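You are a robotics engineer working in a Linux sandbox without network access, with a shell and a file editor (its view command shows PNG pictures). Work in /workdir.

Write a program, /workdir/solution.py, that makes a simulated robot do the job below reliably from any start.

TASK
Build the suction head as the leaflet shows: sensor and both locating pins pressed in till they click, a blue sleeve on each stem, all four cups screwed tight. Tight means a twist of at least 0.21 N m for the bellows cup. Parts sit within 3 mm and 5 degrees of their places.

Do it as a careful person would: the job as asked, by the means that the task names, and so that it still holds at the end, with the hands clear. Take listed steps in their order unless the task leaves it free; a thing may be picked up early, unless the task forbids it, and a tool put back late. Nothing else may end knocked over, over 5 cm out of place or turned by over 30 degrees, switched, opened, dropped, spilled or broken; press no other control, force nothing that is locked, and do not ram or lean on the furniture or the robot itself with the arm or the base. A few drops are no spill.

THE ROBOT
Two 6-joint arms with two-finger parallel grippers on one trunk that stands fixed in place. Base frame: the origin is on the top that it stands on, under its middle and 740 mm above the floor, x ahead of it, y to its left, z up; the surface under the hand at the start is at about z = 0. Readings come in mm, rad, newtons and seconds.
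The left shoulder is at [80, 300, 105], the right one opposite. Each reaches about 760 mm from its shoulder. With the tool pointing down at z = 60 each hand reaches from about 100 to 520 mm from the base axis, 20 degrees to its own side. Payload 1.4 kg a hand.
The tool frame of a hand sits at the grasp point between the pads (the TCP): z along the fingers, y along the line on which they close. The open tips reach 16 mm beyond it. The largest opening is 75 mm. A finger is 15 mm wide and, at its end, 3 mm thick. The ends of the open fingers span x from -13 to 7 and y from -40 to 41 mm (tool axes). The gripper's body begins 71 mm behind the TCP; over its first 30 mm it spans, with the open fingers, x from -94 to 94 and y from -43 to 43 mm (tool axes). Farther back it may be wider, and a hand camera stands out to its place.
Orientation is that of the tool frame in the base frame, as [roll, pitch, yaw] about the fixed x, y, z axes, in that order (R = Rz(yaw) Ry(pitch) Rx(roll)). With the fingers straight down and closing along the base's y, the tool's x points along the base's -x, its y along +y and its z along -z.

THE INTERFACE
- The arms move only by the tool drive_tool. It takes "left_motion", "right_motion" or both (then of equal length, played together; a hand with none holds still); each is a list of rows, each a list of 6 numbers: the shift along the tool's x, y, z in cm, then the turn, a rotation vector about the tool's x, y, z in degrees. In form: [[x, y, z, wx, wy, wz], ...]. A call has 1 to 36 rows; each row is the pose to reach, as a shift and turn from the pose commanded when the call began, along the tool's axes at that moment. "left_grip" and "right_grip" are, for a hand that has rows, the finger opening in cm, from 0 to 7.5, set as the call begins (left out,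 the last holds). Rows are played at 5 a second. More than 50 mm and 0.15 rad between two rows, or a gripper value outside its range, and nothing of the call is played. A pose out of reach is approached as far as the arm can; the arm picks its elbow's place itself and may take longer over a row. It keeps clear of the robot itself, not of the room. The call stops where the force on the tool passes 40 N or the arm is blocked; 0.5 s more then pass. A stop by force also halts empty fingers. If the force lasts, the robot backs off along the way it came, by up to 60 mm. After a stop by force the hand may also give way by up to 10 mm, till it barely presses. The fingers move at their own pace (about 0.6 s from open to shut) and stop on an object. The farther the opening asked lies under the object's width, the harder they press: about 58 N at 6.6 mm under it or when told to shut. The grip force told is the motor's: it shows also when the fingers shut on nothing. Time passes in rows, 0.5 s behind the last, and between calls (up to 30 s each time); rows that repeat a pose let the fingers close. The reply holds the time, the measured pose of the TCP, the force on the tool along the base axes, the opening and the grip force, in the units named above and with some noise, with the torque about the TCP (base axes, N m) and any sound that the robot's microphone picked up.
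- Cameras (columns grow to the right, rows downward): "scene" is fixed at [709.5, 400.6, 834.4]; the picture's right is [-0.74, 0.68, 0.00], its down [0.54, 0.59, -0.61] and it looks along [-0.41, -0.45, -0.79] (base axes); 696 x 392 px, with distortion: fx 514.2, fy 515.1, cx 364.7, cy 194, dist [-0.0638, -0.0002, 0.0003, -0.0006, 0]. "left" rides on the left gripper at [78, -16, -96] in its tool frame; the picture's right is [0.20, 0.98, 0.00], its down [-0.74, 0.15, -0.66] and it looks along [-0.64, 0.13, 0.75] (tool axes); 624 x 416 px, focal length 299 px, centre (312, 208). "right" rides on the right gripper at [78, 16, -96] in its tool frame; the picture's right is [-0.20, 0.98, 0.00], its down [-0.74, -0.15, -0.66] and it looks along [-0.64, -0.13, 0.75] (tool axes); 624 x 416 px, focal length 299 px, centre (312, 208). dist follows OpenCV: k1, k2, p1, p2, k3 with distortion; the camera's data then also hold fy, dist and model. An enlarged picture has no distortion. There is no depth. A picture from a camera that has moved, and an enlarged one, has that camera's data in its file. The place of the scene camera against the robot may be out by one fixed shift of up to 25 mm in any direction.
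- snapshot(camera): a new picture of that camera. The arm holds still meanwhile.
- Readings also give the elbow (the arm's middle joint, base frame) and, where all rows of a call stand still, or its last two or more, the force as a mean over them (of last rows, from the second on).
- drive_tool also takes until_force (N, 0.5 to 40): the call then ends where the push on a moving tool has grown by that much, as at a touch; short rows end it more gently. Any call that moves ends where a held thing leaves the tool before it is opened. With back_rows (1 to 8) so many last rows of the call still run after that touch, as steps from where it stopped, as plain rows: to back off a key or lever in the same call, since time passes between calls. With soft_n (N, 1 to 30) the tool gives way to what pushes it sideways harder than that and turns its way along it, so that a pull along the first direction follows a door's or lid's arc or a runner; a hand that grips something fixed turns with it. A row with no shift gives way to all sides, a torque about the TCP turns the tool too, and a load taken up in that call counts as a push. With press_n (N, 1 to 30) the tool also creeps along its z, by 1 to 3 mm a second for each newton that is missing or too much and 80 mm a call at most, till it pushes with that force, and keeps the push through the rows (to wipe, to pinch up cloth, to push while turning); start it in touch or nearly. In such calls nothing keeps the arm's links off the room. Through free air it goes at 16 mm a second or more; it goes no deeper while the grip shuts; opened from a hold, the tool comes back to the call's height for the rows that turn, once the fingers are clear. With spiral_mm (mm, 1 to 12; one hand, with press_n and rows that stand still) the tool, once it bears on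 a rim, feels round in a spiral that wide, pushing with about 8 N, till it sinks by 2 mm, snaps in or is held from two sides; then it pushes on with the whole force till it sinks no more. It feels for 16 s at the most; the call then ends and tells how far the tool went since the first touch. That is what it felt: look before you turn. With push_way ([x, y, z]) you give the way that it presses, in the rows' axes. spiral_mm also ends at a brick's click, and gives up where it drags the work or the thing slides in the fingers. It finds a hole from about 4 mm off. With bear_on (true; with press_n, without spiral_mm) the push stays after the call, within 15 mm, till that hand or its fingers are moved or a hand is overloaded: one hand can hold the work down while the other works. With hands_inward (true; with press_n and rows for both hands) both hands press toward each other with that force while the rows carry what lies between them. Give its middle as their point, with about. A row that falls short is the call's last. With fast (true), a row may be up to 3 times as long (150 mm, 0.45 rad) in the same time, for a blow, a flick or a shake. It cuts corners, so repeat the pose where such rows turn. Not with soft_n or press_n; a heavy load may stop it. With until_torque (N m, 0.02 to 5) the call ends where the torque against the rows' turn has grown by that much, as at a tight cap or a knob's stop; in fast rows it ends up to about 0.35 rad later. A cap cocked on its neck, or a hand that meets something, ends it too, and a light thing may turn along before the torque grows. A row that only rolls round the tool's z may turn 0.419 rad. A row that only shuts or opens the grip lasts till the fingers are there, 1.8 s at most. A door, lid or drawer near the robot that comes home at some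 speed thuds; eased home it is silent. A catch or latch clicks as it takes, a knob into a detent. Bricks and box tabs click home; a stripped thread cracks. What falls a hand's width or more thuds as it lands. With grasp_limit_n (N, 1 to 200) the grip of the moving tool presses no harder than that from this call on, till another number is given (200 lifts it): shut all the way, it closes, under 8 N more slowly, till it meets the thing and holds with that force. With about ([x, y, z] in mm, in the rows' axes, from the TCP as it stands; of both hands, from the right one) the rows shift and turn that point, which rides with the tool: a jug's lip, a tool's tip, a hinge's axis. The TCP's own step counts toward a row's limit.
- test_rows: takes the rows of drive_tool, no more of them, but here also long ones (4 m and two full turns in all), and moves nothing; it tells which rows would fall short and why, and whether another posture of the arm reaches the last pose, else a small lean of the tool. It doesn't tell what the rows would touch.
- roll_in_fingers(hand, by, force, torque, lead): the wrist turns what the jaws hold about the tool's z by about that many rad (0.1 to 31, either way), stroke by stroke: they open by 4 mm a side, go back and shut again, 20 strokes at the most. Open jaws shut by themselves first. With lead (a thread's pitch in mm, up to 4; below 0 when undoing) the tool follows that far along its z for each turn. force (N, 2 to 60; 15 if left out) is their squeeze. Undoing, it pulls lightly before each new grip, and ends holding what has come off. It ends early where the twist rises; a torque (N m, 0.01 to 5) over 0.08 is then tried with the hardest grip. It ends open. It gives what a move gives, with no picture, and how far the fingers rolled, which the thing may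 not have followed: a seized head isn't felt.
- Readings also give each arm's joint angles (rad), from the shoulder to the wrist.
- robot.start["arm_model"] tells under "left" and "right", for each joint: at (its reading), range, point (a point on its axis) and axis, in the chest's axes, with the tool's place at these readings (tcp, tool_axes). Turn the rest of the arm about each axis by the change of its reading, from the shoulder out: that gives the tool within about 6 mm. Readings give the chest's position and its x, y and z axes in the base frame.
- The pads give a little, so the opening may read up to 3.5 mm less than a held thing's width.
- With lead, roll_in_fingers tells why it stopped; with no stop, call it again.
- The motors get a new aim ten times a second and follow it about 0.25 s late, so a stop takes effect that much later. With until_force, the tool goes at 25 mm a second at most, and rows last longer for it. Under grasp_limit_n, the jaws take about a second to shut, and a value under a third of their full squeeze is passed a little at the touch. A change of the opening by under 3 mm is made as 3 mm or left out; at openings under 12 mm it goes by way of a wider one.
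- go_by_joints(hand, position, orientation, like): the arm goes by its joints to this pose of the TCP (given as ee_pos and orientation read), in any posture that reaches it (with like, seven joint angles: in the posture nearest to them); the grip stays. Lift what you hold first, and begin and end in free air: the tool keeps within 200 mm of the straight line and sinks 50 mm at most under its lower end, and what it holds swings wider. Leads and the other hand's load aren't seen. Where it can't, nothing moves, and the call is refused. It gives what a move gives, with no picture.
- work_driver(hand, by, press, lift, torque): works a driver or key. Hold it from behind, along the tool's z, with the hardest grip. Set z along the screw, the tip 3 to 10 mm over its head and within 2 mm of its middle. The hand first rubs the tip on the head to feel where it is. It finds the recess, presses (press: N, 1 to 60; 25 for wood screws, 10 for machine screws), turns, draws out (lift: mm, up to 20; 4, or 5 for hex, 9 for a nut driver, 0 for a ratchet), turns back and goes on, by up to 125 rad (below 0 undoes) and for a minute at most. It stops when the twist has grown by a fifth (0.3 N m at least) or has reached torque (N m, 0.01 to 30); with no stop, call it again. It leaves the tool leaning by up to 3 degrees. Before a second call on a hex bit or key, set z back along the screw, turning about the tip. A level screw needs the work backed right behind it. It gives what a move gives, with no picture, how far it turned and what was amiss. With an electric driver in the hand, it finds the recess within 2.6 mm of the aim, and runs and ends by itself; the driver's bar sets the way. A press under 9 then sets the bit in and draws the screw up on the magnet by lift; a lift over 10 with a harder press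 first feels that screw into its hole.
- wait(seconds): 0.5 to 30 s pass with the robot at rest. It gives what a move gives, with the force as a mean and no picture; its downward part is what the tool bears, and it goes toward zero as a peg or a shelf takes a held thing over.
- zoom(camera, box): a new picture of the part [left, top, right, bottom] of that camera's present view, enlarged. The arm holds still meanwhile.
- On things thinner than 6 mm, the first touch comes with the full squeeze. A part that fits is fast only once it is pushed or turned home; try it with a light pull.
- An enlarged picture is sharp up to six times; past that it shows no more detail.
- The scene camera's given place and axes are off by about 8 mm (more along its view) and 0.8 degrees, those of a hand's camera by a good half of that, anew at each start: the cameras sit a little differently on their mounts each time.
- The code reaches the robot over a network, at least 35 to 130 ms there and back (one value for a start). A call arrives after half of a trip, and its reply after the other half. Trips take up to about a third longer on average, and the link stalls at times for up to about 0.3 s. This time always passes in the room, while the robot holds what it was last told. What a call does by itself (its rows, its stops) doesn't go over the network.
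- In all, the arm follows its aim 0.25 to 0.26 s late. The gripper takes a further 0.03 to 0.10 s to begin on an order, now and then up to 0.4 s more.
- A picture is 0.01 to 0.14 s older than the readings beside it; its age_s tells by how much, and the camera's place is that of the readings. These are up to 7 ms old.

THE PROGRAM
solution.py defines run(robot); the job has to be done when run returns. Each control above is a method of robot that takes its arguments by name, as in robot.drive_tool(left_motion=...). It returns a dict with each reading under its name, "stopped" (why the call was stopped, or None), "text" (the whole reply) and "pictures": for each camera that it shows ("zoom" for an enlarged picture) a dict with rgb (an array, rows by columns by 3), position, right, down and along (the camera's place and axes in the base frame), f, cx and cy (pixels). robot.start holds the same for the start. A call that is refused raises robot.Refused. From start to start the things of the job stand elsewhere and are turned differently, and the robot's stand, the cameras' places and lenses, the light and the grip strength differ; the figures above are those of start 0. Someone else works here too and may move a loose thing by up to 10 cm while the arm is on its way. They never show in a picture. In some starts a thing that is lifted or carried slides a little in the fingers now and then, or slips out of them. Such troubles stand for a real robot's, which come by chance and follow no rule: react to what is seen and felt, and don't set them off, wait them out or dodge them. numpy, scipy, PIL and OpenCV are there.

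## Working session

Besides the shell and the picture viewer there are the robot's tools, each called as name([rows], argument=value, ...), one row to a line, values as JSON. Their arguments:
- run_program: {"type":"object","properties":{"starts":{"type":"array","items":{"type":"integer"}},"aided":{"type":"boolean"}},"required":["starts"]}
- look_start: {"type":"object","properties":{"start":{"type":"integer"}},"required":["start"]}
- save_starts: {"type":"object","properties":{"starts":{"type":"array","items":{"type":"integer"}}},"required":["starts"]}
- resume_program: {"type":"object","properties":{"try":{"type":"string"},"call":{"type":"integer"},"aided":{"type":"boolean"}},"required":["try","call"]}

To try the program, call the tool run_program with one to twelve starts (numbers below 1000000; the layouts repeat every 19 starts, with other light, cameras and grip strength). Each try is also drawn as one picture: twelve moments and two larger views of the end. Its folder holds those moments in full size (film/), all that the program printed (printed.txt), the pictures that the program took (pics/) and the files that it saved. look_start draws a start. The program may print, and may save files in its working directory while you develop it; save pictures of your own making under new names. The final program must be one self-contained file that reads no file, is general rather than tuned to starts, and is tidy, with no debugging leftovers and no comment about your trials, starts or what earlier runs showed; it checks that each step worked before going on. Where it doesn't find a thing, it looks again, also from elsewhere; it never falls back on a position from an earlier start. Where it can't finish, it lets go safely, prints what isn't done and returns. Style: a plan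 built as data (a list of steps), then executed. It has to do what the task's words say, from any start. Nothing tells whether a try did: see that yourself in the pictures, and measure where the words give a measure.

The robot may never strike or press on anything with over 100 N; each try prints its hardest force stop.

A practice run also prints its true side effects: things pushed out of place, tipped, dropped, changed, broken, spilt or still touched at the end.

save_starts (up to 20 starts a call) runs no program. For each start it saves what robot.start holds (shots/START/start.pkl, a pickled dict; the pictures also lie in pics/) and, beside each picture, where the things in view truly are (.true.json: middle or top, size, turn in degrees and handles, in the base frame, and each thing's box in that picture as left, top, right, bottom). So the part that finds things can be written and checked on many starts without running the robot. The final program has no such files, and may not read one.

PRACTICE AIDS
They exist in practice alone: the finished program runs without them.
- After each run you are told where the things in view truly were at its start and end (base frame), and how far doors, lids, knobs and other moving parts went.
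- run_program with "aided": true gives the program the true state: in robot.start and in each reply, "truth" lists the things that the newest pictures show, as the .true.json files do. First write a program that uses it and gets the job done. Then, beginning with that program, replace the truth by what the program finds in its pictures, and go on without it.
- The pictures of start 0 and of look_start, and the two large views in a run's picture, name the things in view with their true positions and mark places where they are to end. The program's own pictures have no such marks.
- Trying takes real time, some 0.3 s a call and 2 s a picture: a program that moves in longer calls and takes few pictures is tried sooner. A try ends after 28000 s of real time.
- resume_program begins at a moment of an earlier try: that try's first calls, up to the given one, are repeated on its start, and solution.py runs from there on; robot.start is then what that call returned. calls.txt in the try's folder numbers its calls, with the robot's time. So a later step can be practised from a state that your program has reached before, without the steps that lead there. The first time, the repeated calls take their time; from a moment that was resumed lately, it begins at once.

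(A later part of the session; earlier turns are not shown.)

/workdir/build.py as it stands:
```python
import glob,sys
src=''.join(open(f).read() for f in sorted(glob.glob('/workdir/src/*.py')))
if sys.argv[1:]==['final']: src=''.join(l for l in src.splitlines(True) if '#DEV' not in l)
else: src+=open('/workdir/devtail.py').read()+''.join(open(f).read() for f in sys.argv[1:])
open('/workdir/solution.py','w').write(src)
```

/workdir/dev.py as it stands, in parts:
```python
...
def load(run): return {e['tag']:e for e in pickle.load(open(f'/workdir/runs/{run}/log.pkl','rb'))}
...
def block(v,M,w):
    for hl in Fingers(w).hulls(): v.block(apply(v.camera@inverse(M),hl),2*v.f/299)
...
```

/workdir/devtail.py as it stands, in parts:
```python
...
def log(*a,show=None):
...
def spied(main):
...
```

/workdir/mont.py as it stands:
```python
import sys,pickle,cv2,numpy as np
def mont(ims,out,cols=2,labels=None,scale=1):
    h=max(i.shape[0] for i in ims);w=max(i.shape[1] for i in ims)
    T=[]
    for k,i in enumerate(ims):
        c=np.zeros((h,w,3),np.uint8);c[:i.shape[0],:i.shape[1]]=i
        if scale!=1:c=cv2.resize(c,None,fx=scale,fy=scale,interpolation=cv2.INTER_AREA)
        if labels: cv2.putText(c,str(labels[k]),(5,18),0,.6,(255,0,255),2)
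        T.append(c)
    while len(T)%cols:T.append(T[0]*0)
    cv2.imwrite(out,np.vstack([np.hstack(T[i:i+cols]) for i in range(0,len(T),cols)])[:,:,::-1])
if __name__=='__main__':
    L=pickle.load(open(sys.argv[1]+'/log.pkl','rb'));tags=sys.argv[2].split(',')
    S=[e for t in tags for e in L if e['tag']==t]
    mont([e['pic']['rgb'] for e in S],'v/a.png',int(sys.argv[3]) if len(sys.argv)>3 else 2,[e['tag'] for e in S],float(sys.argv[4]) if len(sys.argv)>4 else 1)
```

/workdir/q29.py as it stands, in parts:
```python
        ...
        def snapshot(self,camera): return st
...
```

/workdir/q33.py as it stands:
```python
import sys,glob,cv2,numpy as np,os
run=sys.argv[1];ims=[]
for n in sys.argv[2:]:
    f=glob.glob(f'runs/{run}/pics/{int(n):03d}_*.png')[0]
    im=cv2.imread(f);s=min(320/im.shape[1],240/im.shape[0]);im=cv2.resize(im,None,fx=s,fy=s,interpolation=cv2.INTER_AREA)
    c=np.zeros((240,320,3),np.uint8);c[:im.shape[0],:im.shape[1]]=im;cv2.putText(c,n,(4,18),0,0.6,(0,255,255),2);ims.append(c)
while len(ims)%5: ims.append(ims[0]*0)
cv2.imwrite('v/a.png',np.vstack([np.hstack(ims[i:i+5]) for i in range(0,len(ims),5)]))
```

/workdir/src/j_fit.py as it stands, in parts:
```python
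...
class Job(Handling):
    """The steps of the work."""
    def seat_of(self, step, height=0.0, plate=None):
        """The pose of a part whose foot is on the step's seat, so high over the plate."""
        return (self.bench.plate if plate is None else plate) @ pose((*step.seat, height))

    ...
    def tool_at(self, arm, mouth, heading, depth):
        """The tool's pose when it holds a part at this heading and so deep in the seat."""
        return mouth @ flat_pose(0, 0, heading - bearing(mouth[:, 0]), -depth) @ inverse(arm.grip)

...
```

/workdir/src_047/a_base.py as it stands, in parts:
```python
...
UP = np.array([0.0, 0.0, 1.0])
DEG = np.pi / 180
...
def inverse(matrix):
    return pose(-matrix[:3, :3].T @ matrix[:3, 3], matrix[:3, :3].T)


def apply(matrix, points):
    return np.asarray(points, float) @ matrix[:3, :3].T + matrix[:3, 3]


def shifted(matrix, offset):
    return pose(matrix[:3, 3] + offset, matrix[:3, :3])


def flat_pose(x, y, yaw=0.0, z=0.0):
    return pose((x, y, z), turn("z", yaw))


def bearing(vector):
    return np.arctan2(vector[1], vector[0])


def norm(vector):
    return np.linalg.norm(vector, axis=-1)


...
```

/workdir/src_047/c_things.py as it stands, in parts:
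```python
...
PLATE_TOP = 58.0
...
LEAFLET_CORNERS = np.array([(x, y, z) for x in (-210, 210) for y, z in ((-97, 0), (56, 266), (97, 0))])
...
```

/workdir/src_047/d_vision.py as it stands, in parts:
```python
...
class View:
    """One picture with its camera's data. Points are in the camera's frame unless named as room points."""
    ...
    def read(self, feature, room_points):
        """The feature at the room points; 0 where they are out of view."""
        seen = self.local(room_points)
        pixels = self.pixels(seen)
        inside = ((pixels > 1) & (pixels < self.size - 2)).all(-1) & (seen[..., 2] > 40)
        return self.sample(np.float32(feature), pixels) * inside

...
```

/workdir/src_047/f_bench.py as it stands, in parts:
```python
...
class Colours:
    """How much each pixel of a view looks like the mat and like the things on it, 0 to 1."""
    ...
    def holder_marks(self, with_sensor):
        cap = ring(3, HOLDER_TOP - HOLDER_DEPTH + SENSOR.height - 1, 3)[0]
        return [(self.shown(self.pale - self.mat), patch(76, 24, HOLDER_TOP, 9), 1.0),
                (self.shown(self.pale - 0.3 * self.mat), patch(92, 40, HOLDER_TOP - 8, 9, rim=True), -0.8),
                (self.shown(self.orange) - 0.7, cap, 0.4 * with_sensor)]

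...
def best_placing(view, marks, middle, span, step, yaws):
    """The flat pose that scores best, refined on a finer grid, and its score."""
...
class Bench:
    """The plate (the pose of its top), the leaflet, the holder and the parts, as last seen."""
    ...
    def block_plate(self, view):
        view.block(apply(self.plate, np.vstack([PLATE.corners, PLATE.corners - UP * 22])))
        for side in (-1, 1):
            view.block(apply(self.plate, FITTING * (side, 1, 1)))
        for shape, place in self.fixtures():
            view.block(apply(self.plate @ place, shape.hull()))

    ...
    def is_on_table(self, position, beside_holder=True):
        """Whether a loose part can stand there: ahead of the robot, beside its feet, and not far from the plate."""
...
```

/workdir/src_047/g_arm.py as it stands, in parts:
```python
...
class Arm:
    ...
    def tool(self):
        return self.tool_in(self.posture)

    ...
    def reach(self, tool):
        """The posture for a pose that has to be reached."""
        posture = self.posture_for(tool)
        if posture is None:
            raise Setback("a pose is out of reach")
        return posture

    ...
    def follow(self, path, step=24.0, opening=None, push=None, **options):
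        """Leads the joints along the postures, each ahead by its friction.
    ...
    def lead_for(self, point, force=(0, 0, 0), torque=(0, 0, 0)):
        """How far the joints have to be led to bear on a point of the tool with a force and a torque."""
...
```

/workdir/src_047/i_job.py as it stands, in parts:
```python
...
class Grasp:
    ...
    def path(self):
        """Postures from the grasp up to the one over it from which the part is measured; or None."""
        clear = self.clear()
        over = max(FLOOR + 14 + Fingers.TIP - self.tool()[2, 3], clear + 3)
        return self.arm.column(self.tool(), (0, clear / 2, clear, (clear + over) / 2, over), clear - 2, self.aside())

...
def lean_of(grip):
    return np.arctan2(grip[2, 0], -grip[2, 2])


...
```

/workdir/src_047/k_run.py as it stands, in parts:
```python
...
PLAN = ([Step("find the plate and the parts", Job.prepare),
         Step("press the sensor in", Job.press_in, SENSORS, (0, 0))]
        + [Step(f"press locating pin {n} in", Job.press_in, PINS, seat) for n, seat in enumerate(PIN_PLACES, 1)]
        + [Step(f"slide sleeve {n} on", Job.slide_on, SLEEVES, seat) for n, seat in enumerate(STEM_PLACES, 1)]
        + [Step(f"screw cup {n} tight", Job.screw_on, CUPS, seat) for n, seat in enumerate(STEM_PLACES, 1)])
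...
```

```bash
cd /workdir && cat > q36.py <<'E'
exec(open('/workdir/dev.py').read())
from PIL import Image
import os
def pic(f):
    d=json.load(open(f[:-4]+'.json'));d['rgb']=np.array(Image.open(f).convert('RGB'));return d
run=sys.argv[1]
plate=shifted(flat_pose(358.4,-192.5,-44.5*DEG),UP*PLATE_TOP);leaf=flat_pose(454.2,-16.1,-56.8*DEG)
for f in sorted(glob.glob(f'runs/{run}/pics/*.png'),key=lambda f:int(os.path.basename(f).split('_')[0]))[:int(sys.argv[2])]:
    if 'zoom' in f: continue
    v=View(pic(f));b=Bench();b.plate=plate;b.leaflet=leaf
    c=Colours(v);b.block_plate(v);v.block(apply(leaf, LEAFLET_CORNERS * (1.04, 1.08, 1.02)))
    m=c.holder_marks(True)
    p,s=best_placing(v,m,plate[:2,3],450,6,np.arange(0,180,7.5)*DEG)
    p2,s2=best_placing(v,m,(594,-354),30,6,np.arange(120,156,7.5)*DEG)
    parts=[np.mean(v.read(fe, apply(p2, pts)) * w) for fe,pts,w in m]
    print(os.path.basename(f),p[:2,3],round(s,2),p2[:2,3],round(s2,2),np.round(parts,2),b.is_on_table(p[:3,3],False))
E
python q36.py 055_start472 100; echo; python q36.py 061_start472 35
```

```text
000_scene.png [ 600.4 -348.5] 0.77 [ 600. -348.] 0.77 [0.43 0.21 0.12] True
000_left.png [204.4 265.5] 0.1 [ 552. -396.] 0.0 [0. 0. 0.] True
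000_right.png [ 786.4 -628.5] 0.11 [ 552. -324.] 0.01 [0.   0.01 0.  ] False
001_scene.png [ 600.4 -348.5] 0.77 [ 600. -348.] 0.77 [0.43 0.21 0.12] True
005_scene.png [ 600.4 -348.5] 0.77 [ 600. -348.] 0.77 [0.43 0.21 0.12] True
006_left.png [180.4 255.5] 0.1 [ 552. -396.] 0.0 [0. 0. 0.] True
007_right.png [ 194.4 -276.5] 0.1 [ 576. -336.] -0.21 [ 0.01  0.06 -0.28] True
010_right.png [ 296.4 -118.5] 0.15 [ 618. -358.] 0.03 [ 0.21  0.07 -0.28] True
013_right.png [ 610.4 -346.5] 0.73 [ 612. -346.] 0.74 [ 0.61 -0.01  0.12] True
016_right.png [ 616.4 -340.5] 0.68 [ 616. -340.] 0.68 [0.49 0.08 0.12] True
019_right.png [ 278.4 -128.5] 0.11 [ 618. -334.] -0.08 [ 0.2  -0.02 -0.28] True
022_right.png [ 262.4 -152.5] 0.09 [ 628. -362.] 0.09 [ 0.28  0.07 -0.28] True
024_right.png [ 264.4 -152.5] 0.08 [ 618. -358.] -0.06 [ 0.12  0.09 -0.28] True
031_scene.png [ 600.4 -348.5] 0.78 [ 600. -348.] 0.78 [0.44 0.21 0.12] True
033_scene.png [ 600.4 -348.5] 0.78 [ 600. -348.] 0.78 [0.44 0.21 0.12] True
035_right.png [ 610.4 -336.5] 0.54 [ 610. -336.] 0.55 [0.32 0.11 0.11] True
038_right.png [ 596.4 -346.5] 0.77 [ 596. -346.] 0.78 [0.61 0.04 0.12] True
042_right.png [ 606.4 -334.5] 0.4 [ 604. -334.] 0.39 [ 0.29  0.11 -0.06] True
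043_scene.png [ 802.4 -652.5] 0.29 [ 592. -356.] -0.2 [ 0.02  0.06 -0.28] False
049_right.png [ 318.4 -234.5] 0.05 [ 578. -348.] -0.18 [-0.01  0.1  -0.28] True
051_scene.png [ 598.4 -344.5] 0.51 [ 598. -344.] 0.51 [0.24 0.14 0.12] True
057_right.png [ 606.4 -346.5] 0.79 [ 608. -348.] 0.77 [0.58 0.08 0.12] True
059_scene.png [ 362.4 -490.5] 0.35 [ 600. -346.] 0.1 [ 0.22  0.14 -0.28] True
065_right.png [ 600.4 -344.5] 0.28 [ 600. -344.] 0.28 [ 0.48  0.07 -0.28] True
066_scene.png [ 598.4 -344.5] 0.57 [ 598. -344.] 0.57 [0.3  0.14 0.12] True
068_right.png [ 600.4 -354.5] 0.87 [ 600. -354.] 0.86 [0.58 0.14 0.12] True
069_scene.png [ 244.4 -378.5] 0.57 [ 592. -352.] 0.19 [ 0.23  0.1  -0.16] True
075_right.png [ 238.4 -400.5] 0.1 [ 618. -330.] -0.16 [ 0.05  0.07 -0.28] True
076_scene.png [ 778.4 -444.5] 0.36 [ 598. -350.] 0.16 [ 0.58 -0.14 -0.28] True
079_right.png [ 610.4 -366.5] 0.69 [ 612. -366.] 0.69 [0.42 0.15 0.11] True
083_scene.png [ 244.4 -382.5] 0.58 [ 598. -348.] 0.45 [0.16 0.17 0.12] True
089_right.png [ 606.4 -356.5] 0.71 [ 606. -356.] 0.71 [0.37 0.2  0.12] True
091_right.png [ 606.4 -356.5] 0.7 [ 606. -356.] 0.71 [0.36 0.2  0.12] True
093_right.png [ 606.4 -356.5] 0.7 [ 606. -356.] 0.7 [0.36 0.2  0.12] True
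096_right.png [ 596.4 -344.5] 0.91 [ 596. -344.] 0.9 [0.58 0.17 0.12] True
098_right.png [ 596.4 -344.5] 0.9 [ 596. -344.] 0.9 [0.58 0.17 0.12] True
100_right.png [ 596.4 -344.5] 0.91 [ 596. -344.] 0.91 [0.59 0.17 0.12] True
103_scene.png [ 600.4 -348.5] 0.67 [ 600. -348.] 0.67 [0.39 0.15 0.12] True
105_right.png [ 606.4 -332.5] 0.14 [ 606. -332.] 0.14 [ 0.28  0.12 -0.27] True
106_scene.png [ 796.4 -654.5] 0.3 [ 614. -342.] -0.2 [ 0.01  0.07 -0.28] False
111_right.png [ 314.4 -230.5] 0.06 [ 580. -350.] -0.18 [-0.    0.1  -0.28] True
113_scene.png [ 598.4 -344.5] 0.51 [ 598. -344.] 0.51 [0.24 0.14 0.12] True
118_right.png [ 606.4 -346.5] 0.79 [ 610. -348.] 0.79 [0.59 0.1  0.12] True
121_scene.png [ 356.4 -484.5] 0.35 [ 600. -346.] 0.09 [ 0.22  0.14 -0.28] True
126_right.png [ 598.4 -350.5] 0.32 [ 598. -350.] 0.32 [ 0.28  0.08 -0.12] True
127_scene.png [ 598.4 -344.5] 0.55 [ 598. -344.] 0.55 [0.28 0.14 0.12] True
129_right.png [ 600.4 -354.5] 0.86 [ 600. -354.] 0.85 [0.57 0.14 0.12] True
132_scene.png [ 242.4 -378.5] 0.57 [ 598. -346.] 0.13 [ 0.27  0.13 -0.28] True
137_right.png [ 274.4 -440.5] 0.1 [ 604. -324.] -0.14 [ 0.07  0.06 -0.28] True
138_scene.png [ 782.4 -444.5] 0.37 [ 598. -350.] 0.18 [ 0.59 -0.14 -0.28] True
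140_right.png [ 610.4 -366.5] 0.68 [ 612. -366.] 0.67 [0.41 0.15 0.11] True
145_scene.png [ 244.4 -382.5] 0.58 [ 598. -348.] 0.45 [0.16 0.17 0.12] True

000_scene.png [ 600.4 -348.5] 0.77 [ 600. -348.] 0.77 [0.43 0.21 0.12] True
000_left.png [204.4 265.5] 0.1 [ 552. -396.] 0.0 [0. 0. 0.] True
000_right.png [ 786.4 -628.5] 0.11 [ 552. -324.] 0.01 [0.   0.01 0.  ] False
001_scene.png [ 600.4 -348.5] 0.77 [ 600. -348.] 0.77 [0.43 0.21 0.12] True
005_scene.png [ 600.4 -348.5] 0.77 [ 600. -348.] 0.77 [0.43 0.21 0.12] True
006_left.png [180.4 257.5] 0.1 [ 552. -396.] 0.0 [0. 0. 0.] True
007_right.png [ 194.4 -276.5] 0.1 [ 576. -336.] -0.21 [ 0.01  0.06 -0.28] True
010_right.png [ 300.4 -112.5] 0.15 [ 618. -358.] 0.04 [ 0.22  0.07 -0.28] True
013_right.png [ 612.4 -346.5] 0.73 [ 612. -346.] 0.73 [ 0.6  -0.01  0.12] True
016_right.png [ 614.4 -336.5] 0.68 [ 614. -338.] 0.68 [0.47 0.09 0.12] True
018_right.png [ 272.4 -136.5] 0.13 [ 632. -330.] -0.1 [ 0.17 -0.01 -0.28] True
021_right.png [ 262.4 -152.5] 0.09 [ 632. -362.] 0.1 [ 0.29  0.08 -0.28] True
023_right.png [ 254.4 -162.5] 0.09 [ 618. -358.] -0.11 [ 0.07  0.08 -0.28] True
030_scene.png [ 600.4 -348.5] 0.78 [ 600. -348.] 0.78 [0.44 0.21 0.12] True
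032_scene.png [ 600.4 -348.5] 0.78 [ 600. -348.] 0.78 [0.44 0.21 0.12] True
035_right.png [ 256.4 -424.5] 0.1 [ 616. -336.] -0.13 [ 0.1   0.04 -0.28] True
041_right.png [ 596.4 -344.5] 0.76 [ 596. -346.] 0.77 [0.61 0.03 0.12] True
045_right.png [ 238.4 -404.5] 0.1 [ 602. -324.] -0.14 [ 0.08  0.06 -0.28] True
046_scene.png [ 790.4 -442.5] 0.36 [ 600. -348.] 0.19 [ 0.58 -0.12 -0.28] False
050_right.png [ 608.4 -348.5] 0.68 [ 608. -348.] 0.69 [0.5  0.04 0.12] True
051_scene.png [ 226.4 -356.5] 0.25 [ 594. -340.] 0.13 [ 0.2   0.13 -0.22] True
055_right.png [ 606.4 -346.5] 0.78 [ 608. -348.] 0.77 [0.57 0.08 0.12] True
056_scene.png [ 352.4 -482.5] 0.35 [ 592. -340.] 0.08 [ 0.21  0.14 -0.28] True
062_right.png [ 600.4 -352.5] 0.84 [ 602. -352.] 0.85 [0.57 0.14 0.12] True
```

```bash
cd /workdir && ls runs/055_start472/pics | grep png | sort -n | sed -n '62,100p' | tr '\n' ' '; python q33.py 055_start472 79 80 81 82 83 84 85 86 89 90 91 92 93 94 96 97 98 99 100 101
```

```text
098_right.png 099_zoom.png 100_right.png 102_zoom.png 103_scene.png 105_right.png 106_scene.png 107_zoom.png 108_zoom.png 109_zoom.png 111_right.png 112_zoom.png 113_scene.png 114_zoom.png 115_zoom.png 116_zoom.png 118_right.png 120_zoom.png 121_scene.png 122_zoom.png 123_zoom.png 124_zoom.png 126_right.png 127_scene.png 129_right.png 130_zoom.png 131_zoom.png 132_scene.png 133_zoom.png 134_zoom.png 135_zoom.png 137_right.png 138_scene.png 140_right.png 141_zoom.png 142_zoom.png 143_zoom.png 145_scene.png 146_zoom.png Traceback (most recent call last):
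  File "/workdir/q33.py", line 4, in <module>
    f=glob.glob(f'runs/{run}/pics/{int(n):03d}_*.png')[0]
      ~~~~~~~~~~~~~~~~~~~~~~~~~~~~~~~~~~~~~~~~~~~~~~~~^^^
IndexError: list index out of range
```

View /workdir/v/a.png

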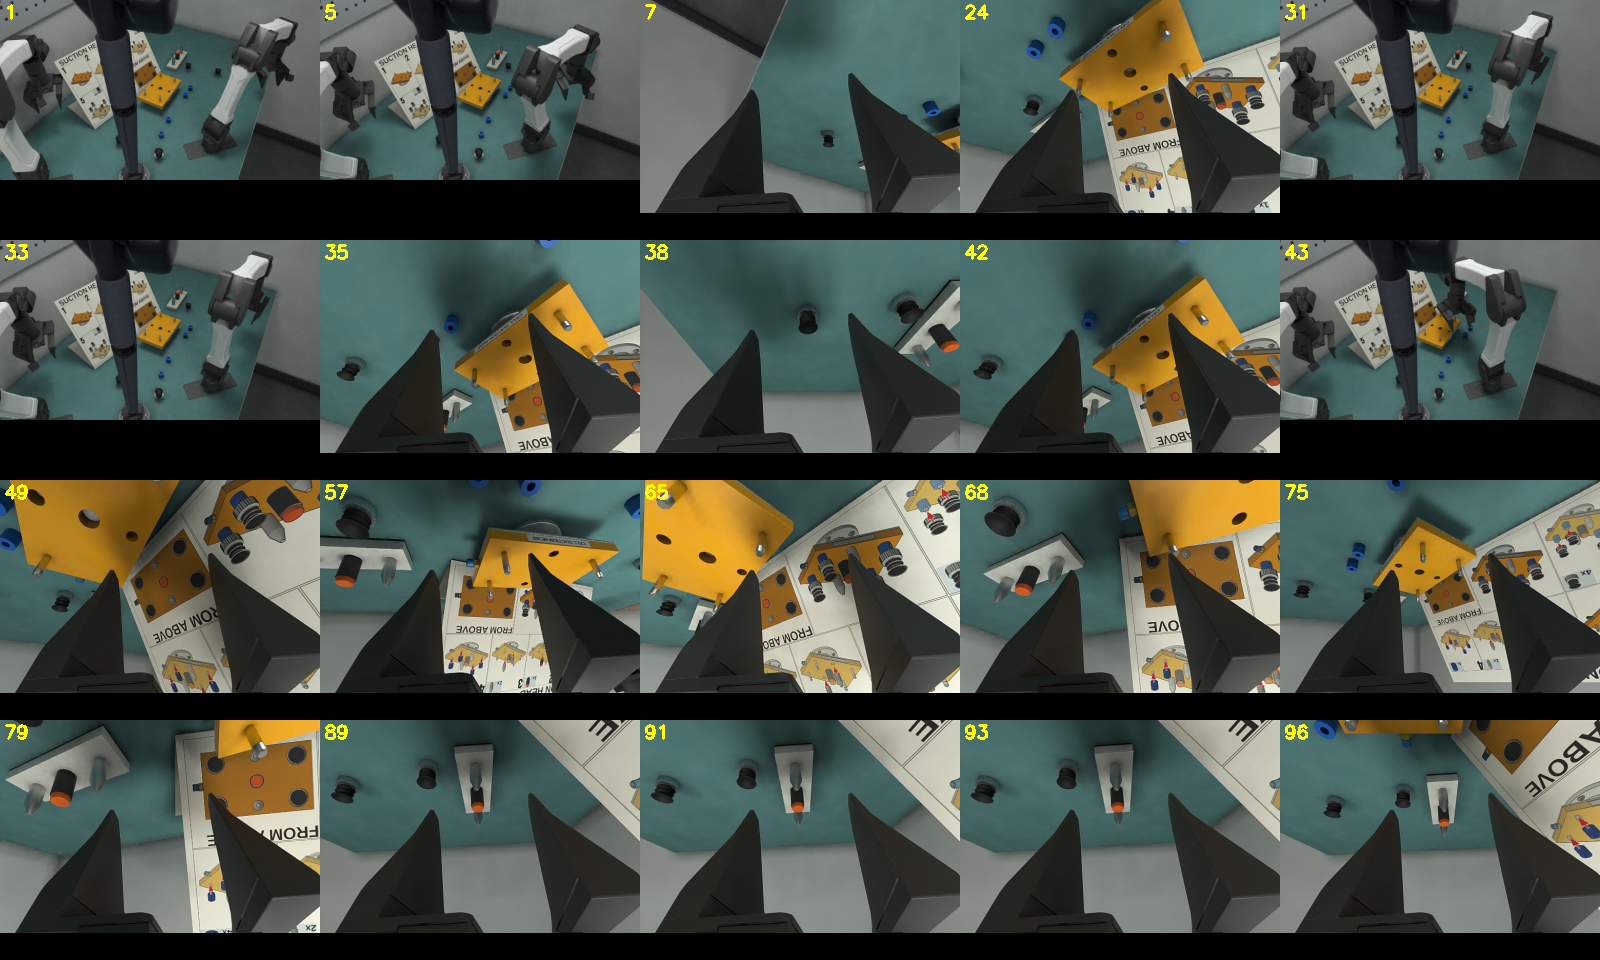

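```bash
cd /workdir && sed -i "s|    f=glob.glob(f'runs/{run}/pics/{int(n):03d}_\*.png')\[0\]|    f=glob.glob(f'runs/{run}/pics/{int(n):03d}_*.png')\n    if not f: continue\n    f=f[0]|" q33.py && python q33.py 055_start472 $(seq 80 102) && echo ok
```

```text
ok
```

View /workdir/v/a.png

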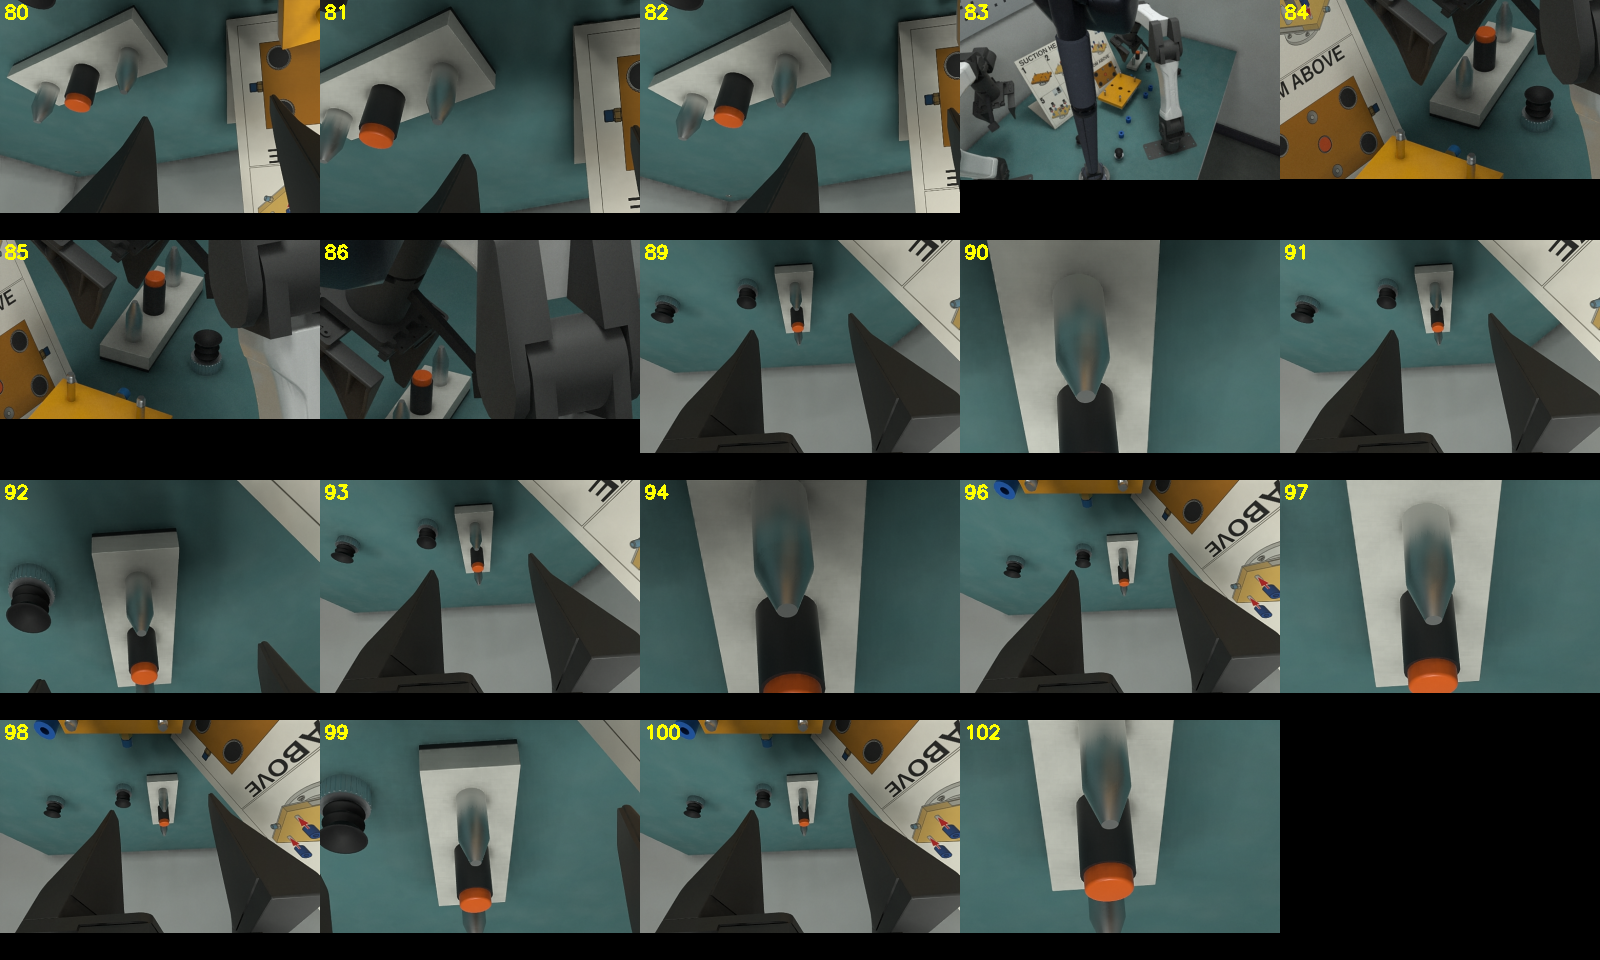

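```bash
cd /workdir && cat > q37.py <<'E'
import glob,re,sys,numpy as np
T=[]
for f in sorted(sum((glob.glob(f'runs/{r}_start*/log.txt') for r in sys.argv[1:]),[])):
    prev=False;out=[]
    for l in open(f):
        if 'lowered' in l:
            m=re.findall(r'\[([^\]]*)\]',l)
            s='snap' in l
            if s and not prev:
                p=np.array(m[1].split(),float);t=np.array(m[2].split(),float);out.append((np.hypot(*t),np.hypot(*p[:2]),float(l.split()[3])))
            prev=s
    T+=out;print(f[5:17],' '.join(f'{a:.1f}/{b:.1f}/{c:.0f}' for a,b,c in out))
T=np.array(T);print(np.percentile(T[:,0],[50,90,97,100]))
E
python q37.py 035 037 | tail -30; grep -n "lowered\|foot" runs/061_start472/log.txt | cut -c1-150; cat src/c_things.py | sed -n 1,200p | grep -n "Kind\|SENSOR\|PIN" 
```

```text
035_start101 1.3/3.2/25 0.3/1.9/10 2.1/3.6/15
035_start232 2.3/4.5/25 0.6/2.3/15 0.3/0.5/10
035_start255 0.3/1.1/25 0.9/1.7/15 0.3/0.7/15
035_start400 0.3/1.2/25 0.4/1.1/10 0.5/0.5/15
035_start401 0.4/1.1/20 0.9/2.3/15 0.8/2.0/15
035_start402 0.4/3.2/25 1.0/1.6/10 0.7/1.2/15
035_start403 1.9/4.3/25 0.4/2.7/15 1.3/2.2/15
035_start404 0.8/4.1/25 0.3/1.7/10 0.5/2.3/15
035_start405 0.7/1.7/15 0.4/2.5/10 0.5/1.4/15
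035_start406 1.7/0.9/25 0.2/2.2/15 0.3/1.3/15
035_start407 0.1/1.7/25 0.6/1.4/10 0.6/0.7/10
035_start408 0.5/2.7/25 0.4/1.0/10 0.7/2.5/15
037_start409 0.6/3.1/25 0.5/1.6/10 0.2/1.4/10
037_start410 0.9/0.7/25 0.8/2.4/15 0.5/2.5/15
037_start411 2.3/2.3/20 0.4/1.3/10 1.0/1.0/10
037_start412 0.5/1.6/10 0.7/2.0/10
037_start413 0.8/1.3/20 0.4/1.3/15 0.3/2.4/15
037_start414 0.3/1.5/20 0.7/1.7/15 0.3/2.4/15
037_start415 1.3/3.0/20 0.4/2.1/10 0.3/2.5/15
037_start416 2.0/1.7/20 0.4/1.7/10 0.3/0.9/10
037_start417 0.6/1.5/25 0.7/1.1/10 0.5/1.2/15
037_start418 1.3/0.6/25 1.3/2.1/15 0.8/1.3/15
037_start419 0.3/0.9/15 0.2/0.9/10 0.0/1.2/10
037_start420 0.3/1.8/30 0.6/1.5/10 0.9/2.2/15
[0.51       1.32966161 2.12551017 2.30228148]
69:[96]   foot [ 1.02 -0.62 31.99] [-0.31 -1.57]
72:[100]   foot [-1.78  1.16  5.94] [ 0.2 -0.5]
75:[104]   foot [ 0.49 -0.52  4.03] [0.07 0.07]
78:[108]   foot [ 0.71 -0.91  2.34] [0.2  0.15]
81:[112]   foot [-0.37 -1.53  2.59] [-0.07  0.43]
84:[116]   foot [-0.97  0.53  6.19] [-0.06 -0.56]
85:[119]   lowered 5.00 1.00 [ 0.02 -1.57 -1.16] [0.12 0.29] [-0.5 -1.   5.6] 
86:[120]   lowered 5.00 0.00 [ 0.06  2.86 -2.68] [ 0.27 -0.3 ] [-2.2 -2.1  2.2] 
87:[121]   lowered 8.00 1.00 [ -0.96   1.17 -10.95] [0.42 0.44] [ 0.  -0.3  0.8] 
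88:[122]   lowered 12 2 [ -1.01   1.04 -11.44] [0.47 0.42] [ 0.9 -1.4  2.8] 
89:[123]   lowered 12 6 [ -0.87   0.35 -12.33] [0.48 0.6 ] [-0.3 -1.9  5.1] 
90:[124]   lowered 12 10 [ -1.38   0.06 -12.43] [0.51 0.71] [ 0.8 -0.1  4.2] 
91:[125]   lowered 12 15 [ -1.87  -1.54 -13.5 ] [0.7  1.07] [ 0.  -0.3  8.6] 
92:[126]   lowered 12 20 [ -1.52  -2.7  -14.16] [0.89 1.42] [ 0.6  0.6 12.9] 
93:[127]   lowered 12 25 [ -1.88  -3.46 -15.34] [0.91 1.78] [ 0.   0.9 18.2] : snap
6:SENSOR = Turned([(8, 0), (9, 1), (9, 11.99), (12, 12), (12, 49.5), (10.6, 49.51), (10.6, 55), (9.5, 56)],
8:PIN = Turned([(4.5, 0), (6, 2), (6, 11.99), (9, 12), (9, 42), (3, 58)],
15:PIN_PLACES = [(0, -42), (0, 42)]
16:PLATE = Slab(92, 58, 15.3, [((0, 0), 9.3)] + [(seat, 6.3) for seat in PIN_PLACES])
36:class Kind:
58:SENSORS = Kind("sensor", 1, SENSOR, width=24, hold=28, spare=14, mouth=0, bite=3, home=-12)
59:PINS = Kind("locating pin", 2, PIN, width=18, hold=27, spare=11, mouth=0, bite=3, home=-12)
60:SLEEVES = Kind("sleeve", 4, SLEEVE, width=21, hold=11, spare=4, mouth=30, bite=3, home=0)
61:CUPS = Kind("cup", 4, CUP, width=31, hold=8, spare=4, mouth=30, bite=2, home=22)
62:HOLDER_SLOTS = [(PINS, -55), (SENSORS, 0), (PINS, 55)]
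```

```bash
cd /workdir && cat runs/059*/solution.py | head -30; cat runs/059*/printed.txt | cut -c1-400 | head; cat ed.py; sed -n 1,200p src/a_base.py | grep -n "^def \|^class "
```

```text
def run(robot):
    s=robot.start;r=robot.snapshot(camera='left')
    print(s['left_ee_pos'],s['left_orientation'],s['left_contact_force'],s['left_width'],[(t['centre'],t['tilt']) for t in r['truth'] if 'pin' in t['name'] and t['centre'][2]>60])
[272.8, 207.5, 92.9] [3.094, -0.028, 0.766] [-1.0, -0.4, 4.3] 16.8 [([275.0, 210.0, 83.0], 2)]
def sub(p,*pairs):
    p='/workdir/src/'+p;s=open(p).read()
    for a,b in zip(pairs[::2],pairs[1::2]):
        assert s.count(a)==1,(p,s.count(a),a)
        s=s.replace(a,b)
    open(p,'w').write(s)
22:class Setback(Exception):
26:class Stop(Setback):
32:def turn(axis, angle):
40:def pose(position=(0, 0, 0), axes=None):
48:def small_pose(six):
53:def six_of(matrix):
57:def inverse(matrix):
61:def apply(matrix, points):
65:def shifted(matrix, offset):
69:def flat_pose(x, y, yaw=0.0, z=0.0):
73:def bearing(vector):
77:def norm(vector):
81:def unit(vector):
85:def wrapped(angle):
89:def jacobian(function, x, step=1e-4):
```

```bash
cd /workdir && cat > dv9.py <<'E'
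QUIET[0]=True
del PLAN[4:]
_press=Job.press_until_click;_leave=Job.leave
def truth(self,arm,step):
    r=self.robot.snapshot(camera=arm.hand);at=self.seat_of(step)[:3,3]
    t=[t for t in r['truth'] if ('pin' in t['name'] or 'sensor' in t['name']) and norm(np.array(t['centre'])[:2]-at[:2])<15 and t['centre'][2]>60]
    return (t[0]['tilt'],*[int(v) for v in t[0]['centre']]) if t else None
def est(arm,mouth):
    f=inverse(mouth)@arm.tool@arm.grip
    return f'{norm(f[:2,2])/DEG:.1f}/{norm(f[:2,3]):.1f}'
def press(self,arm,step,mouth):
    _press(self,arm,step,mouth)
    s=f'{step.kind.name[:3]} L{lean_of(arm.grip)/DEG:.0f} click {est(arm,mouth)} {truth(self,arm,step)}'
    if STRAIGHTEN:
        foot=arm.tool@arm.grip
        arm.follow([arm.reach(self.tool_at(arm,mouth,bearing(foot[:,0]),-step.kind.home))],step=3,push=arm.lead_for(arm.grip[:3,3],-2*UP))
        s+=f' str {est(arm,mouth)} {truth(self,arm,step)}'
    SAY[0]=s
def leave(self,arm,step,mouth):
    _leave(self,arm,step,mouth)
    print(SAY[0],'left',truth(self,arm,step))
SAY=[''];STRAIGHTEN=True
Job.press_until_click=press;Job.leave=leave
run=spied(run)
E
python build.py dv9.py
```

```text
(no output)
```

run_program(starts=[474,101,232,403,411,416], aided=true)

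```text
start 474: the program ran to its end; ended at 275 s after 182 calls; force stops 0; side effects: none; picture: runs/062_start474/film.png
truly, at the start (base frame, mm): spacer sleeve middle [353.0, 398.0, 11.0], turned -63.0 degrees; spacer sleeve middle [207.0, 326.0, 11.0], turned -89.0 degrees; spacer sleeve middle [147.0, 101.0, 11.0], turned -73.0 degrees; spacer sleeve middle [226.0, 30.0, 11.0], turned -84.0 degrees; bellows cup middle [231.0, 470.0, 19.0], turned 172.0 degrees; bellows cup middle [297.0, 490.0, 19.0], turned -166.0 degrees; bellows cup middle [143.0, 47.0, 19.0], turned -147.0 degrees; bellows cup middle [438.0, -49.0, 19.0], turned 169.0 degrees; locating pin middle [413.0, 131.0, 37.0], turned -163.0 degrees; locating pin middle [445.0, 26.0, 37.0], turned -163.0 degrees; part sensor middle [429.0, 79.0, 36.0], turned -163.0 degrees; leaflet middle [594.0, 286.0, 133.0], turned -89.0 degrees; pin holder middle [429.0, 79.0, 10.0], turned -73.0 degrees
truly, at the end (base frame, mm): spacer sleeve middle [353.0, 398.0, 11.0], turned -63.0 degrees; spacer sleeve middle [147.0, 101.0, 11.0], turned -73.0 degrees; spacer sleeve middle [226.0, 30.0, 11.0], turned -84.0 degrees; bellows cup middle [231.0, 470.0, 19.0], turned 172.0 degrees; bellows cup middle [143.0, 47.0, 19.0], turned -147.0 degrees; bellows cup middle [438.0, -49.0, 19.0], turned 169.0 degrees; locating pin middle [276.0, 210.0, 75.0], turned 84.0 degrees; locating pin middle [360.0, 210.0, 75.0], turned -32.0 degrees; part sensor middle [318.0, 210.0, 74.0], turned 169.0 degrees; leaflet middle [594.0, 286.0, 133.0], turned -89.0 degrees; pin holder middle [429.0, 79.0, 10.0], turned -73.0 degrees
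sen L0 click 0.8/1.7 (0, 318, 210, 74) str 0.5/0.8 (0, 318, 210, 74) left (0, 318, 210, 74)
loc L0 click 0.5/1.5 (1, 276, 210, 75) str 0.4/0.7 (0, 276, 210, 75) left (0, 276, 210, 75)
loc L1 click 0.3/1.5 (1, 360, 210, 75) str 0.1/1.9 (0, 360, 210, 75) left (1, 360, 210, 75)
The suction head is built.
cpu 30 calls 182

start 101: the program ran to its end; ended at 368 s after 238 calls; force stops 0; side effects: none; picture: runs/062_start101/film.png
truly, at the start (base frame, mm): spacer sleeve middle [273.0, -99.0, 11.0], turned -34.0 degrees; spacer sleeve middle [360.0, -63.0, 11.0], turned -21.0 degrees; spacer sleeve middle [377.0, -381.0, 11.0], turned -45.0 degrees; spacer sleeve middle [445.0, -405.0, 11.0], turned -19.0 degrees; bellows cup middle [231.0, 4.0, 19.0], turned -97.0 degrees; bellows cup middle [70.0, -73.0, 19.0], turned -151.0 degrees; bellows cup middle [463.0, -456.0, 19.0], turned -140.0 degrees; locating pin middle [520.0, -202.0, 37.0], turned -134.0 degrees; locating pin middle [599.0, -279.0, 37.0], turned -134.0 degrees; part sensor middle [559.0, -241.0, 36.0], turned -134.0 degrees; pin holder middle [559.0, -241.0, 10.0], turned -44.0 degrees; leaflet middle [503.0, 33.0, 133.0], turned -47.0 degrees
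truly, at the end (base frame, mm): spacer sleeve middle [273.0, -99.0, 11.0], turned -34.0 degrees; spacer sleeve middle [360.0, -63.0, 11.0], turned -21.0 degrees; spacer sleeve middle [377.0, -381.0, 11.0], turned -45.0 degrees; spacer sleeve middle [445.0, -405.0, 11.0], turned -19.0 degrees; bellows cup middle [231.0, 4.0, 19.0], turned -97.0 degrees; bellows cup middle [70.0, -73.0, 19.0], turned -151.0 degrees; bellows cup middle [463.0, -456.0, 19.0], turned -140.0 degrees; bellows cup middle [525.0, -422.0, 19.0], turned -144.0 degrees; locating pin middle [389.0, -163.0, 75.0], turned 153.0 degrees; part sensor middle [359.0, -192.0, 74.0], turned -93.0 degrees; leaflet middle [503.0, 33.0, 133.0], turned -47.0 degrees
sen L-15 click 1.4/3.1 (1, 359, -192, 74) str 0.2/1.7 (0, 359, -192, 74) left (0, 359, -192, 74)
loc L-14 click 1.1/2.3 (0, 330, -222, 75) str 0.4/1.0 (0, 329, -222, 75) left (0, 329, -222, 75)
loc L36 click 0.2/1.9 (1, 389, -163, 75) str 0.1/1.3 (0, 389, -163, 75) left (0, 389, -163, 75)
The suction head is built.
cpu 69 calls 238

start 232: the program ran to its end; ended at 374 s after 237 calls; force stops 0; side effects: none; picture: runs/062_start232/film.png
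truly, at the start (base frame, mm): spacer sleeve middle [307.0, 236.0, 11.0], turned -95.0 degrees; spacer sleeve middle [338.0, 291.0, 11.0], turned -123.0 degrees; spacer sleeve middle [235.0, 20.0, 11.0], turned -50.0 degrees; bellows cup middle [251.0, 243.0, 19.0], turned 142.0 degrees; bellows cup middle [426.0, 267.0, 19.0], turned -165.0 degrees; bellows cup middle [294.0, -210.0, 19.0], turned -169.0 degrees; locating pin middle [430.0, -124.0, 37.0], turned 150.0 degrees; locating pin middle [374.0, -219.0, 37.0], turned 150.0 degrees; part sensor middle [402.0, -171.0, 36.0], turned 150.0 degrees; pin holder middle [402.0, -171.0, 10.0], turned -120.0 degrees; leaflet middle [566.0, 223.0, 133.0], turned -90.0 degrees
truly, at the end (base frame, mm): spacer sleeve middle [307.0, 236.0, 11.0], turned -95.0 degrees; spacer sleeve middle [338.0, 291.0, 11.0], turned -123.0 degrees; spacer sleeve middle [105.0, -21.0, 11.0], turned -86.0 degrees; spacer sleeve middle [235.0, 20.0, 11.0], turned -50.0 degrees; bellows cup middle [251.0, 243.0, 19.0], turned 142.0 degrees; bellows cup middle [426.0, 267.0, 19.0], turned -165.0 degrees; bellows cup middle [294.0, -210.0, 19.0], turned -169.0 degrees; bellows cup middle [212.0, -161.0, 19.0], turned -148.0 degrees; locating pin middle [360.0, 110.0, 75.0], turned 142.0 degrees; locating pin middle [276.0, 110.0, 75.0], turned 170.0 degrees; part sensor middle [318.0, 110.0, 74.0], turned 168.0 degrees; leaflet middle [566.0, 223.0, 133.0], turned -90.0 degrees; pin holder middle [402.0, -171.0, 10.0], turned -120.0 degrees
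! other grasp 36 heading -60 slant 0 cost 11.59
! slid [-0.32  0.28 -0.61] [ 0.31 -2.38] 0.69 0.71 #34
sen L34 click 2.2/5.3 (3, 318, 109, 74) str 0.8/1.7 (0, 318, 110, 74) left (0, 318, 110, 74)
! set down [192.95 -52.08   0.  ] heading 110 tip 0
loc L-1 click 0.7/1.8 (1, 276, 110, 75) str 0.1/0.7 (1, 276, 110, 75) left (1, 276, 110, 75)
loc L-13 click 1.6/2.7 (2, 359, 109, 75) str 0.2/2.0 (0, 360, 110, 75) left (0, 360, 110, 75)
The suction head is built.
cpu 41 calls 237

start 403: the program ran to its end; ended at 340 s after 211 calls; force stops 0; side effects: none; picture: runs/062_start403/film.png
truly, at the start (base frame, mm): spacer sleeve middle [307.0, 236.0, 11.0], turned -95.0 degrees; spacer sleeve middle [338.0, 291.0, 11.0], turned -123.0 degrees; spacer sleeve middle [105.0, -21.0, 11.0], turned -86.0 degrees; spacer sleeve middle [235.0, 20.0, 11.0], turned -50.0 degrees; bellows cup middle [251.0, 243.0, 19.0], turned 142.0 degrees; bellows cup middle [426.0, 267.0, 19.0], turned -165.0 degrees; bellows cup middle [294.0, -210.0, 19.0], turned -169.0 degrees; bellows cup middle [212.0, -161.0, 19.0], turned -148.0 degrees; locating pin middle [430.0, -124.0, 37.0], turned 150.0 degrees; locating pin middle [374.0, -219.0, 37.0], turned 150.0 degrees; part sensor middle [402.0, -171.0, 36.0], turned 150.0 degrees; pin holder middle [402.0, -171.0, 10.0], turned -120.0 degrees; leaflet middle [566.0, 223.0, 133.0], turned -90.0 degrees
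truly, at the end (base frame, mm): spacer sleeve middle [307.0, 236.0, 11.0], turned -95.0 degrees; spacer sleeve middle [338.0, 291.0, 11.0], turned -123.0 degrees; spacer sleeve middle [105.0, -21.0, 11.0], turned -86.0 degrees; spacer sleeve middle [235.0, 20.0, 11.0], turned -50.0 degrees; bellows cup middle [251.0, 243.0, 19.0], turned 142.0 degrees; bellows cup middle [426.0, 267.0, 19.0], turned -165.0 degrees; bellows cup middle [294.0, -210.0, 19.0], turned -169.0 degrees; bellows cup middle [212.0, -161.0, 19.0], turned -148.0 degrees; locating pin middle [360.0, 110.0, 75.0], turned -156.0 degrees; locating pin middle [276.0, 110.0, 75.0], turned 169.0 degrees; part sensor middle [318.0, 110.0, 74.0], turned 150.0 degrees; pin holder middle [402.0, -171.0, 10.0], turned -120.0 degrees; leaflet middle [566.0, 223.0, 133.0], turned -90.0 degrees
sen L36 click 3.1/9.1 (0, 318, 110, 74) str 0.5/1.3 (0, 318, 110, 74) left (0, 318, 110, 74)
! set down [193.48 -52.51   0.  ] heading 110 tip 0
loc L-0 click 0.7/3.5 (1, 276, 110, 75) str 0.0/1.2 (0, 276, 110, 75) left (0, 276, 110, 75)
loc L29 click 1.3/2.7 (2, 359, 109, 75) str 0.3/2.3 (0, 360, 110, 75) left (0, 360, 110, 75)
The suction head is built.
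cpu 38 calls 211

start 411: the program ran to its end; ended at 254 s after 159 calls; force stops 0; side effects: none; picture: runs/062_start411/film.png
truly, at the start (base frame, mm): spacer sleeve middle [148.0, -184.0, 11.0], turned -84.0 degrees; spacer sleeve middle [292.0, -149.0, 11.0], turned -114.0 degrees; spacer sleeve middle [306.0, -356.0, 11.0], turned -84.0 degrees; spacer sleeve middle [351.0, -433.0, 11.0], turned -85.0 degrees; bellows cup middle [169.0, 5.0, 19.0], turned -170.0 degrees; bellows cup middle [372.0, 12.0, 19.0], turned 145.0 degrees; bellows cup middle [169.0, -429.0, 19.0], turned -162.0 degrees; bellows cup middle [259.0, -529.0, 19.0], turned 143.0 degrees; locating pin middle [472.0, -465.0, 37.0], turned 164.0 degrees; locating pin middle [440.0, -571.0, 37.0], turned 164.0 degrees; part sensor middle [456.0, -518.0, 36.0], turned 164.0 degrees; pin holder middle [456.0, -518.0, 10.0], turned -106.0 degrees
truly, at the end (base frame, mm): spacer sleeve middle [148.0, -184.0, 11.0], turned -84.0 degrees; spacer sleeve middle [292.0, -149.0, 11.0], turned -114.0 degrees; spacer sleeve middle [306.0, -356.0, 11.0], turned -84.0 degrees; spacer sleeve middle [351.0, -433.0, 11.0], turned -85.0 degrees; bellows cup middle [169.0, 5.0, 19.0], turned -170.0 degrees; bellows cup middle [372.0, 12.0, 19.0], turned 145.0 degrees; bellows cup middle [169.0, -429.0, 19.0], turned -162.0 degrees; bellows cup middle [259.0, -529.0, 19.0], turned 143.0 degrees; locating pin middle [326.0, -240.0, 75.0], turned 62.0 degrees; locating pin middle [410.0, -240.0, 75.0], turned -172.0 degrees; part sensor middle [368.0, -240.0, 74.0], turned -174.0 degrees; pin holder middle [456.0, -518.0, 10.0], turned -107.0 degrees
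sen L19 click 1.7/0.3 (1, 368, -240, 74) str 0.4/1.7 (0, 368, -240, 74) left (0, 368, -240, 74)
loc L1 click 0.2/2.5 (1, 326, -240, 75) str 0.3/0.4 (0, 326, -240, 75) left (0, 326, -240, 75)
loc L21 click 0.4/1.7 (1, 410, -240, 75) str 0.3/1.4 (0, 410, -240, 75) left (0, 410, -240, 75)
The suction head is built.
cpu 21 calls 159

start 416: the program ran to its end; ended at 431 s after 289 calls; force stops 0; side effects: none; picture: runs/062_start416/film.png
truly, at the start (base frame, mm): spacer sleeve middle [404.0, 0.0, 11.0], turned -57.0 degrees; spacer sleeve middle [277.0, -118.0, 11.0], turned -121.0 degrees; spacer sleeve middle [229.0, -436.0, 11.0], turned -127.0 degrees; spacer sleeve middle [295.0, -363.0, 11.0], turned -62.0 degrees; bellows cup middle [166.0, -113.0, 19.0], turned -141.0 degrees; bellows cup middle [339.0, 28.0, 19.0], turned -163.0 degrees; bellows cup middle [293.0, -493.0, 19.0], turned 166.0 degrees; bellows cup middle [421.0, -391.0, 19.0], turned 173.0 degrees; locating pin middle [502.0, -442.0, 37.0], turned 173.0 degrees; locating pin middle [489.0, -551.0, 37.0], turned 173.0 degrees; part sensor middle [495.0, -496.0, 36.0], turned 173.0 degrees; pin holder middle [495.0, -496.0, 10.0], turned -97.0 degrees; leaflet middle [582.0, -66.0, 133.0], turned -92.0 degrees
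truly, at the end (base frame, mm): spacer sleeve middle [404.0, 0.0, 11.0], turned -57.0 degrees; spacer sleeve middle [277.0, -118.0, 11.0], turned -121.0 degrees; spacer sleeve middle [229.0, -436.0, 11.0], turned -127.0 degrees; spacer sleeve middle [295.0, -363.0, 11.0], turned -62.0 degrees; bellows cup middle [166.0, -113.0, 19.0], turned -141.0 degrees; bellows cup middle [339.0, 28.0, 19.0], turned -163.0 degrees; bellows cup middle [293.0, -493.0, 19.0], turned 166.0 degrees; bellows cup middle [421.0, -391.0, 19.0], turned 173.0 degrees; locating pin middle [326.0, -240.0, 75.0], turned -146.0 degrees; locating pin middle [410.0, -240.0, 75.0], turned -161.0 degrees; part sensor middle [368.0, -240.0, 74.0], turned -169.0 degrees; pin holder middle [495.0, -496.0, 10.0], turned -97.0 degrees
! slid [-0.72  0.01  0.76] [ 0.09 -2.92] 0.60 0.70 #97
sen L17 click 1.1/1.0 (0, 368, -240, 74) str 0.3/0.8 (0, 368, -240, 74) left (0, 368, -240, 74)
! slid [ -1.52   0.03 -12.83] [ 0.21 -3.11] 0.30 0.84 #107
The locating pin has slid by 13 mm in the fingers.
loc L-3 click 0.9/2.6 (0, 326, -240, 75) str 0.5/1.0 (0, 326, -240, 75) left (0, 326, -240, 75)
! slid [ 0.98 -0.05 -7.31] [ 0.12 -0.13] 0.43 0.88 #119
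The locating pin has slid by 7 mm in the fingers.
loc L20 click 2.1/3.2 (3, 409, -240, 75) str 0.2/0.6 (0, 410, -240, 75) left (0, 410, -240, 75)
The suction head is built.
cpu 109 calls 289
```

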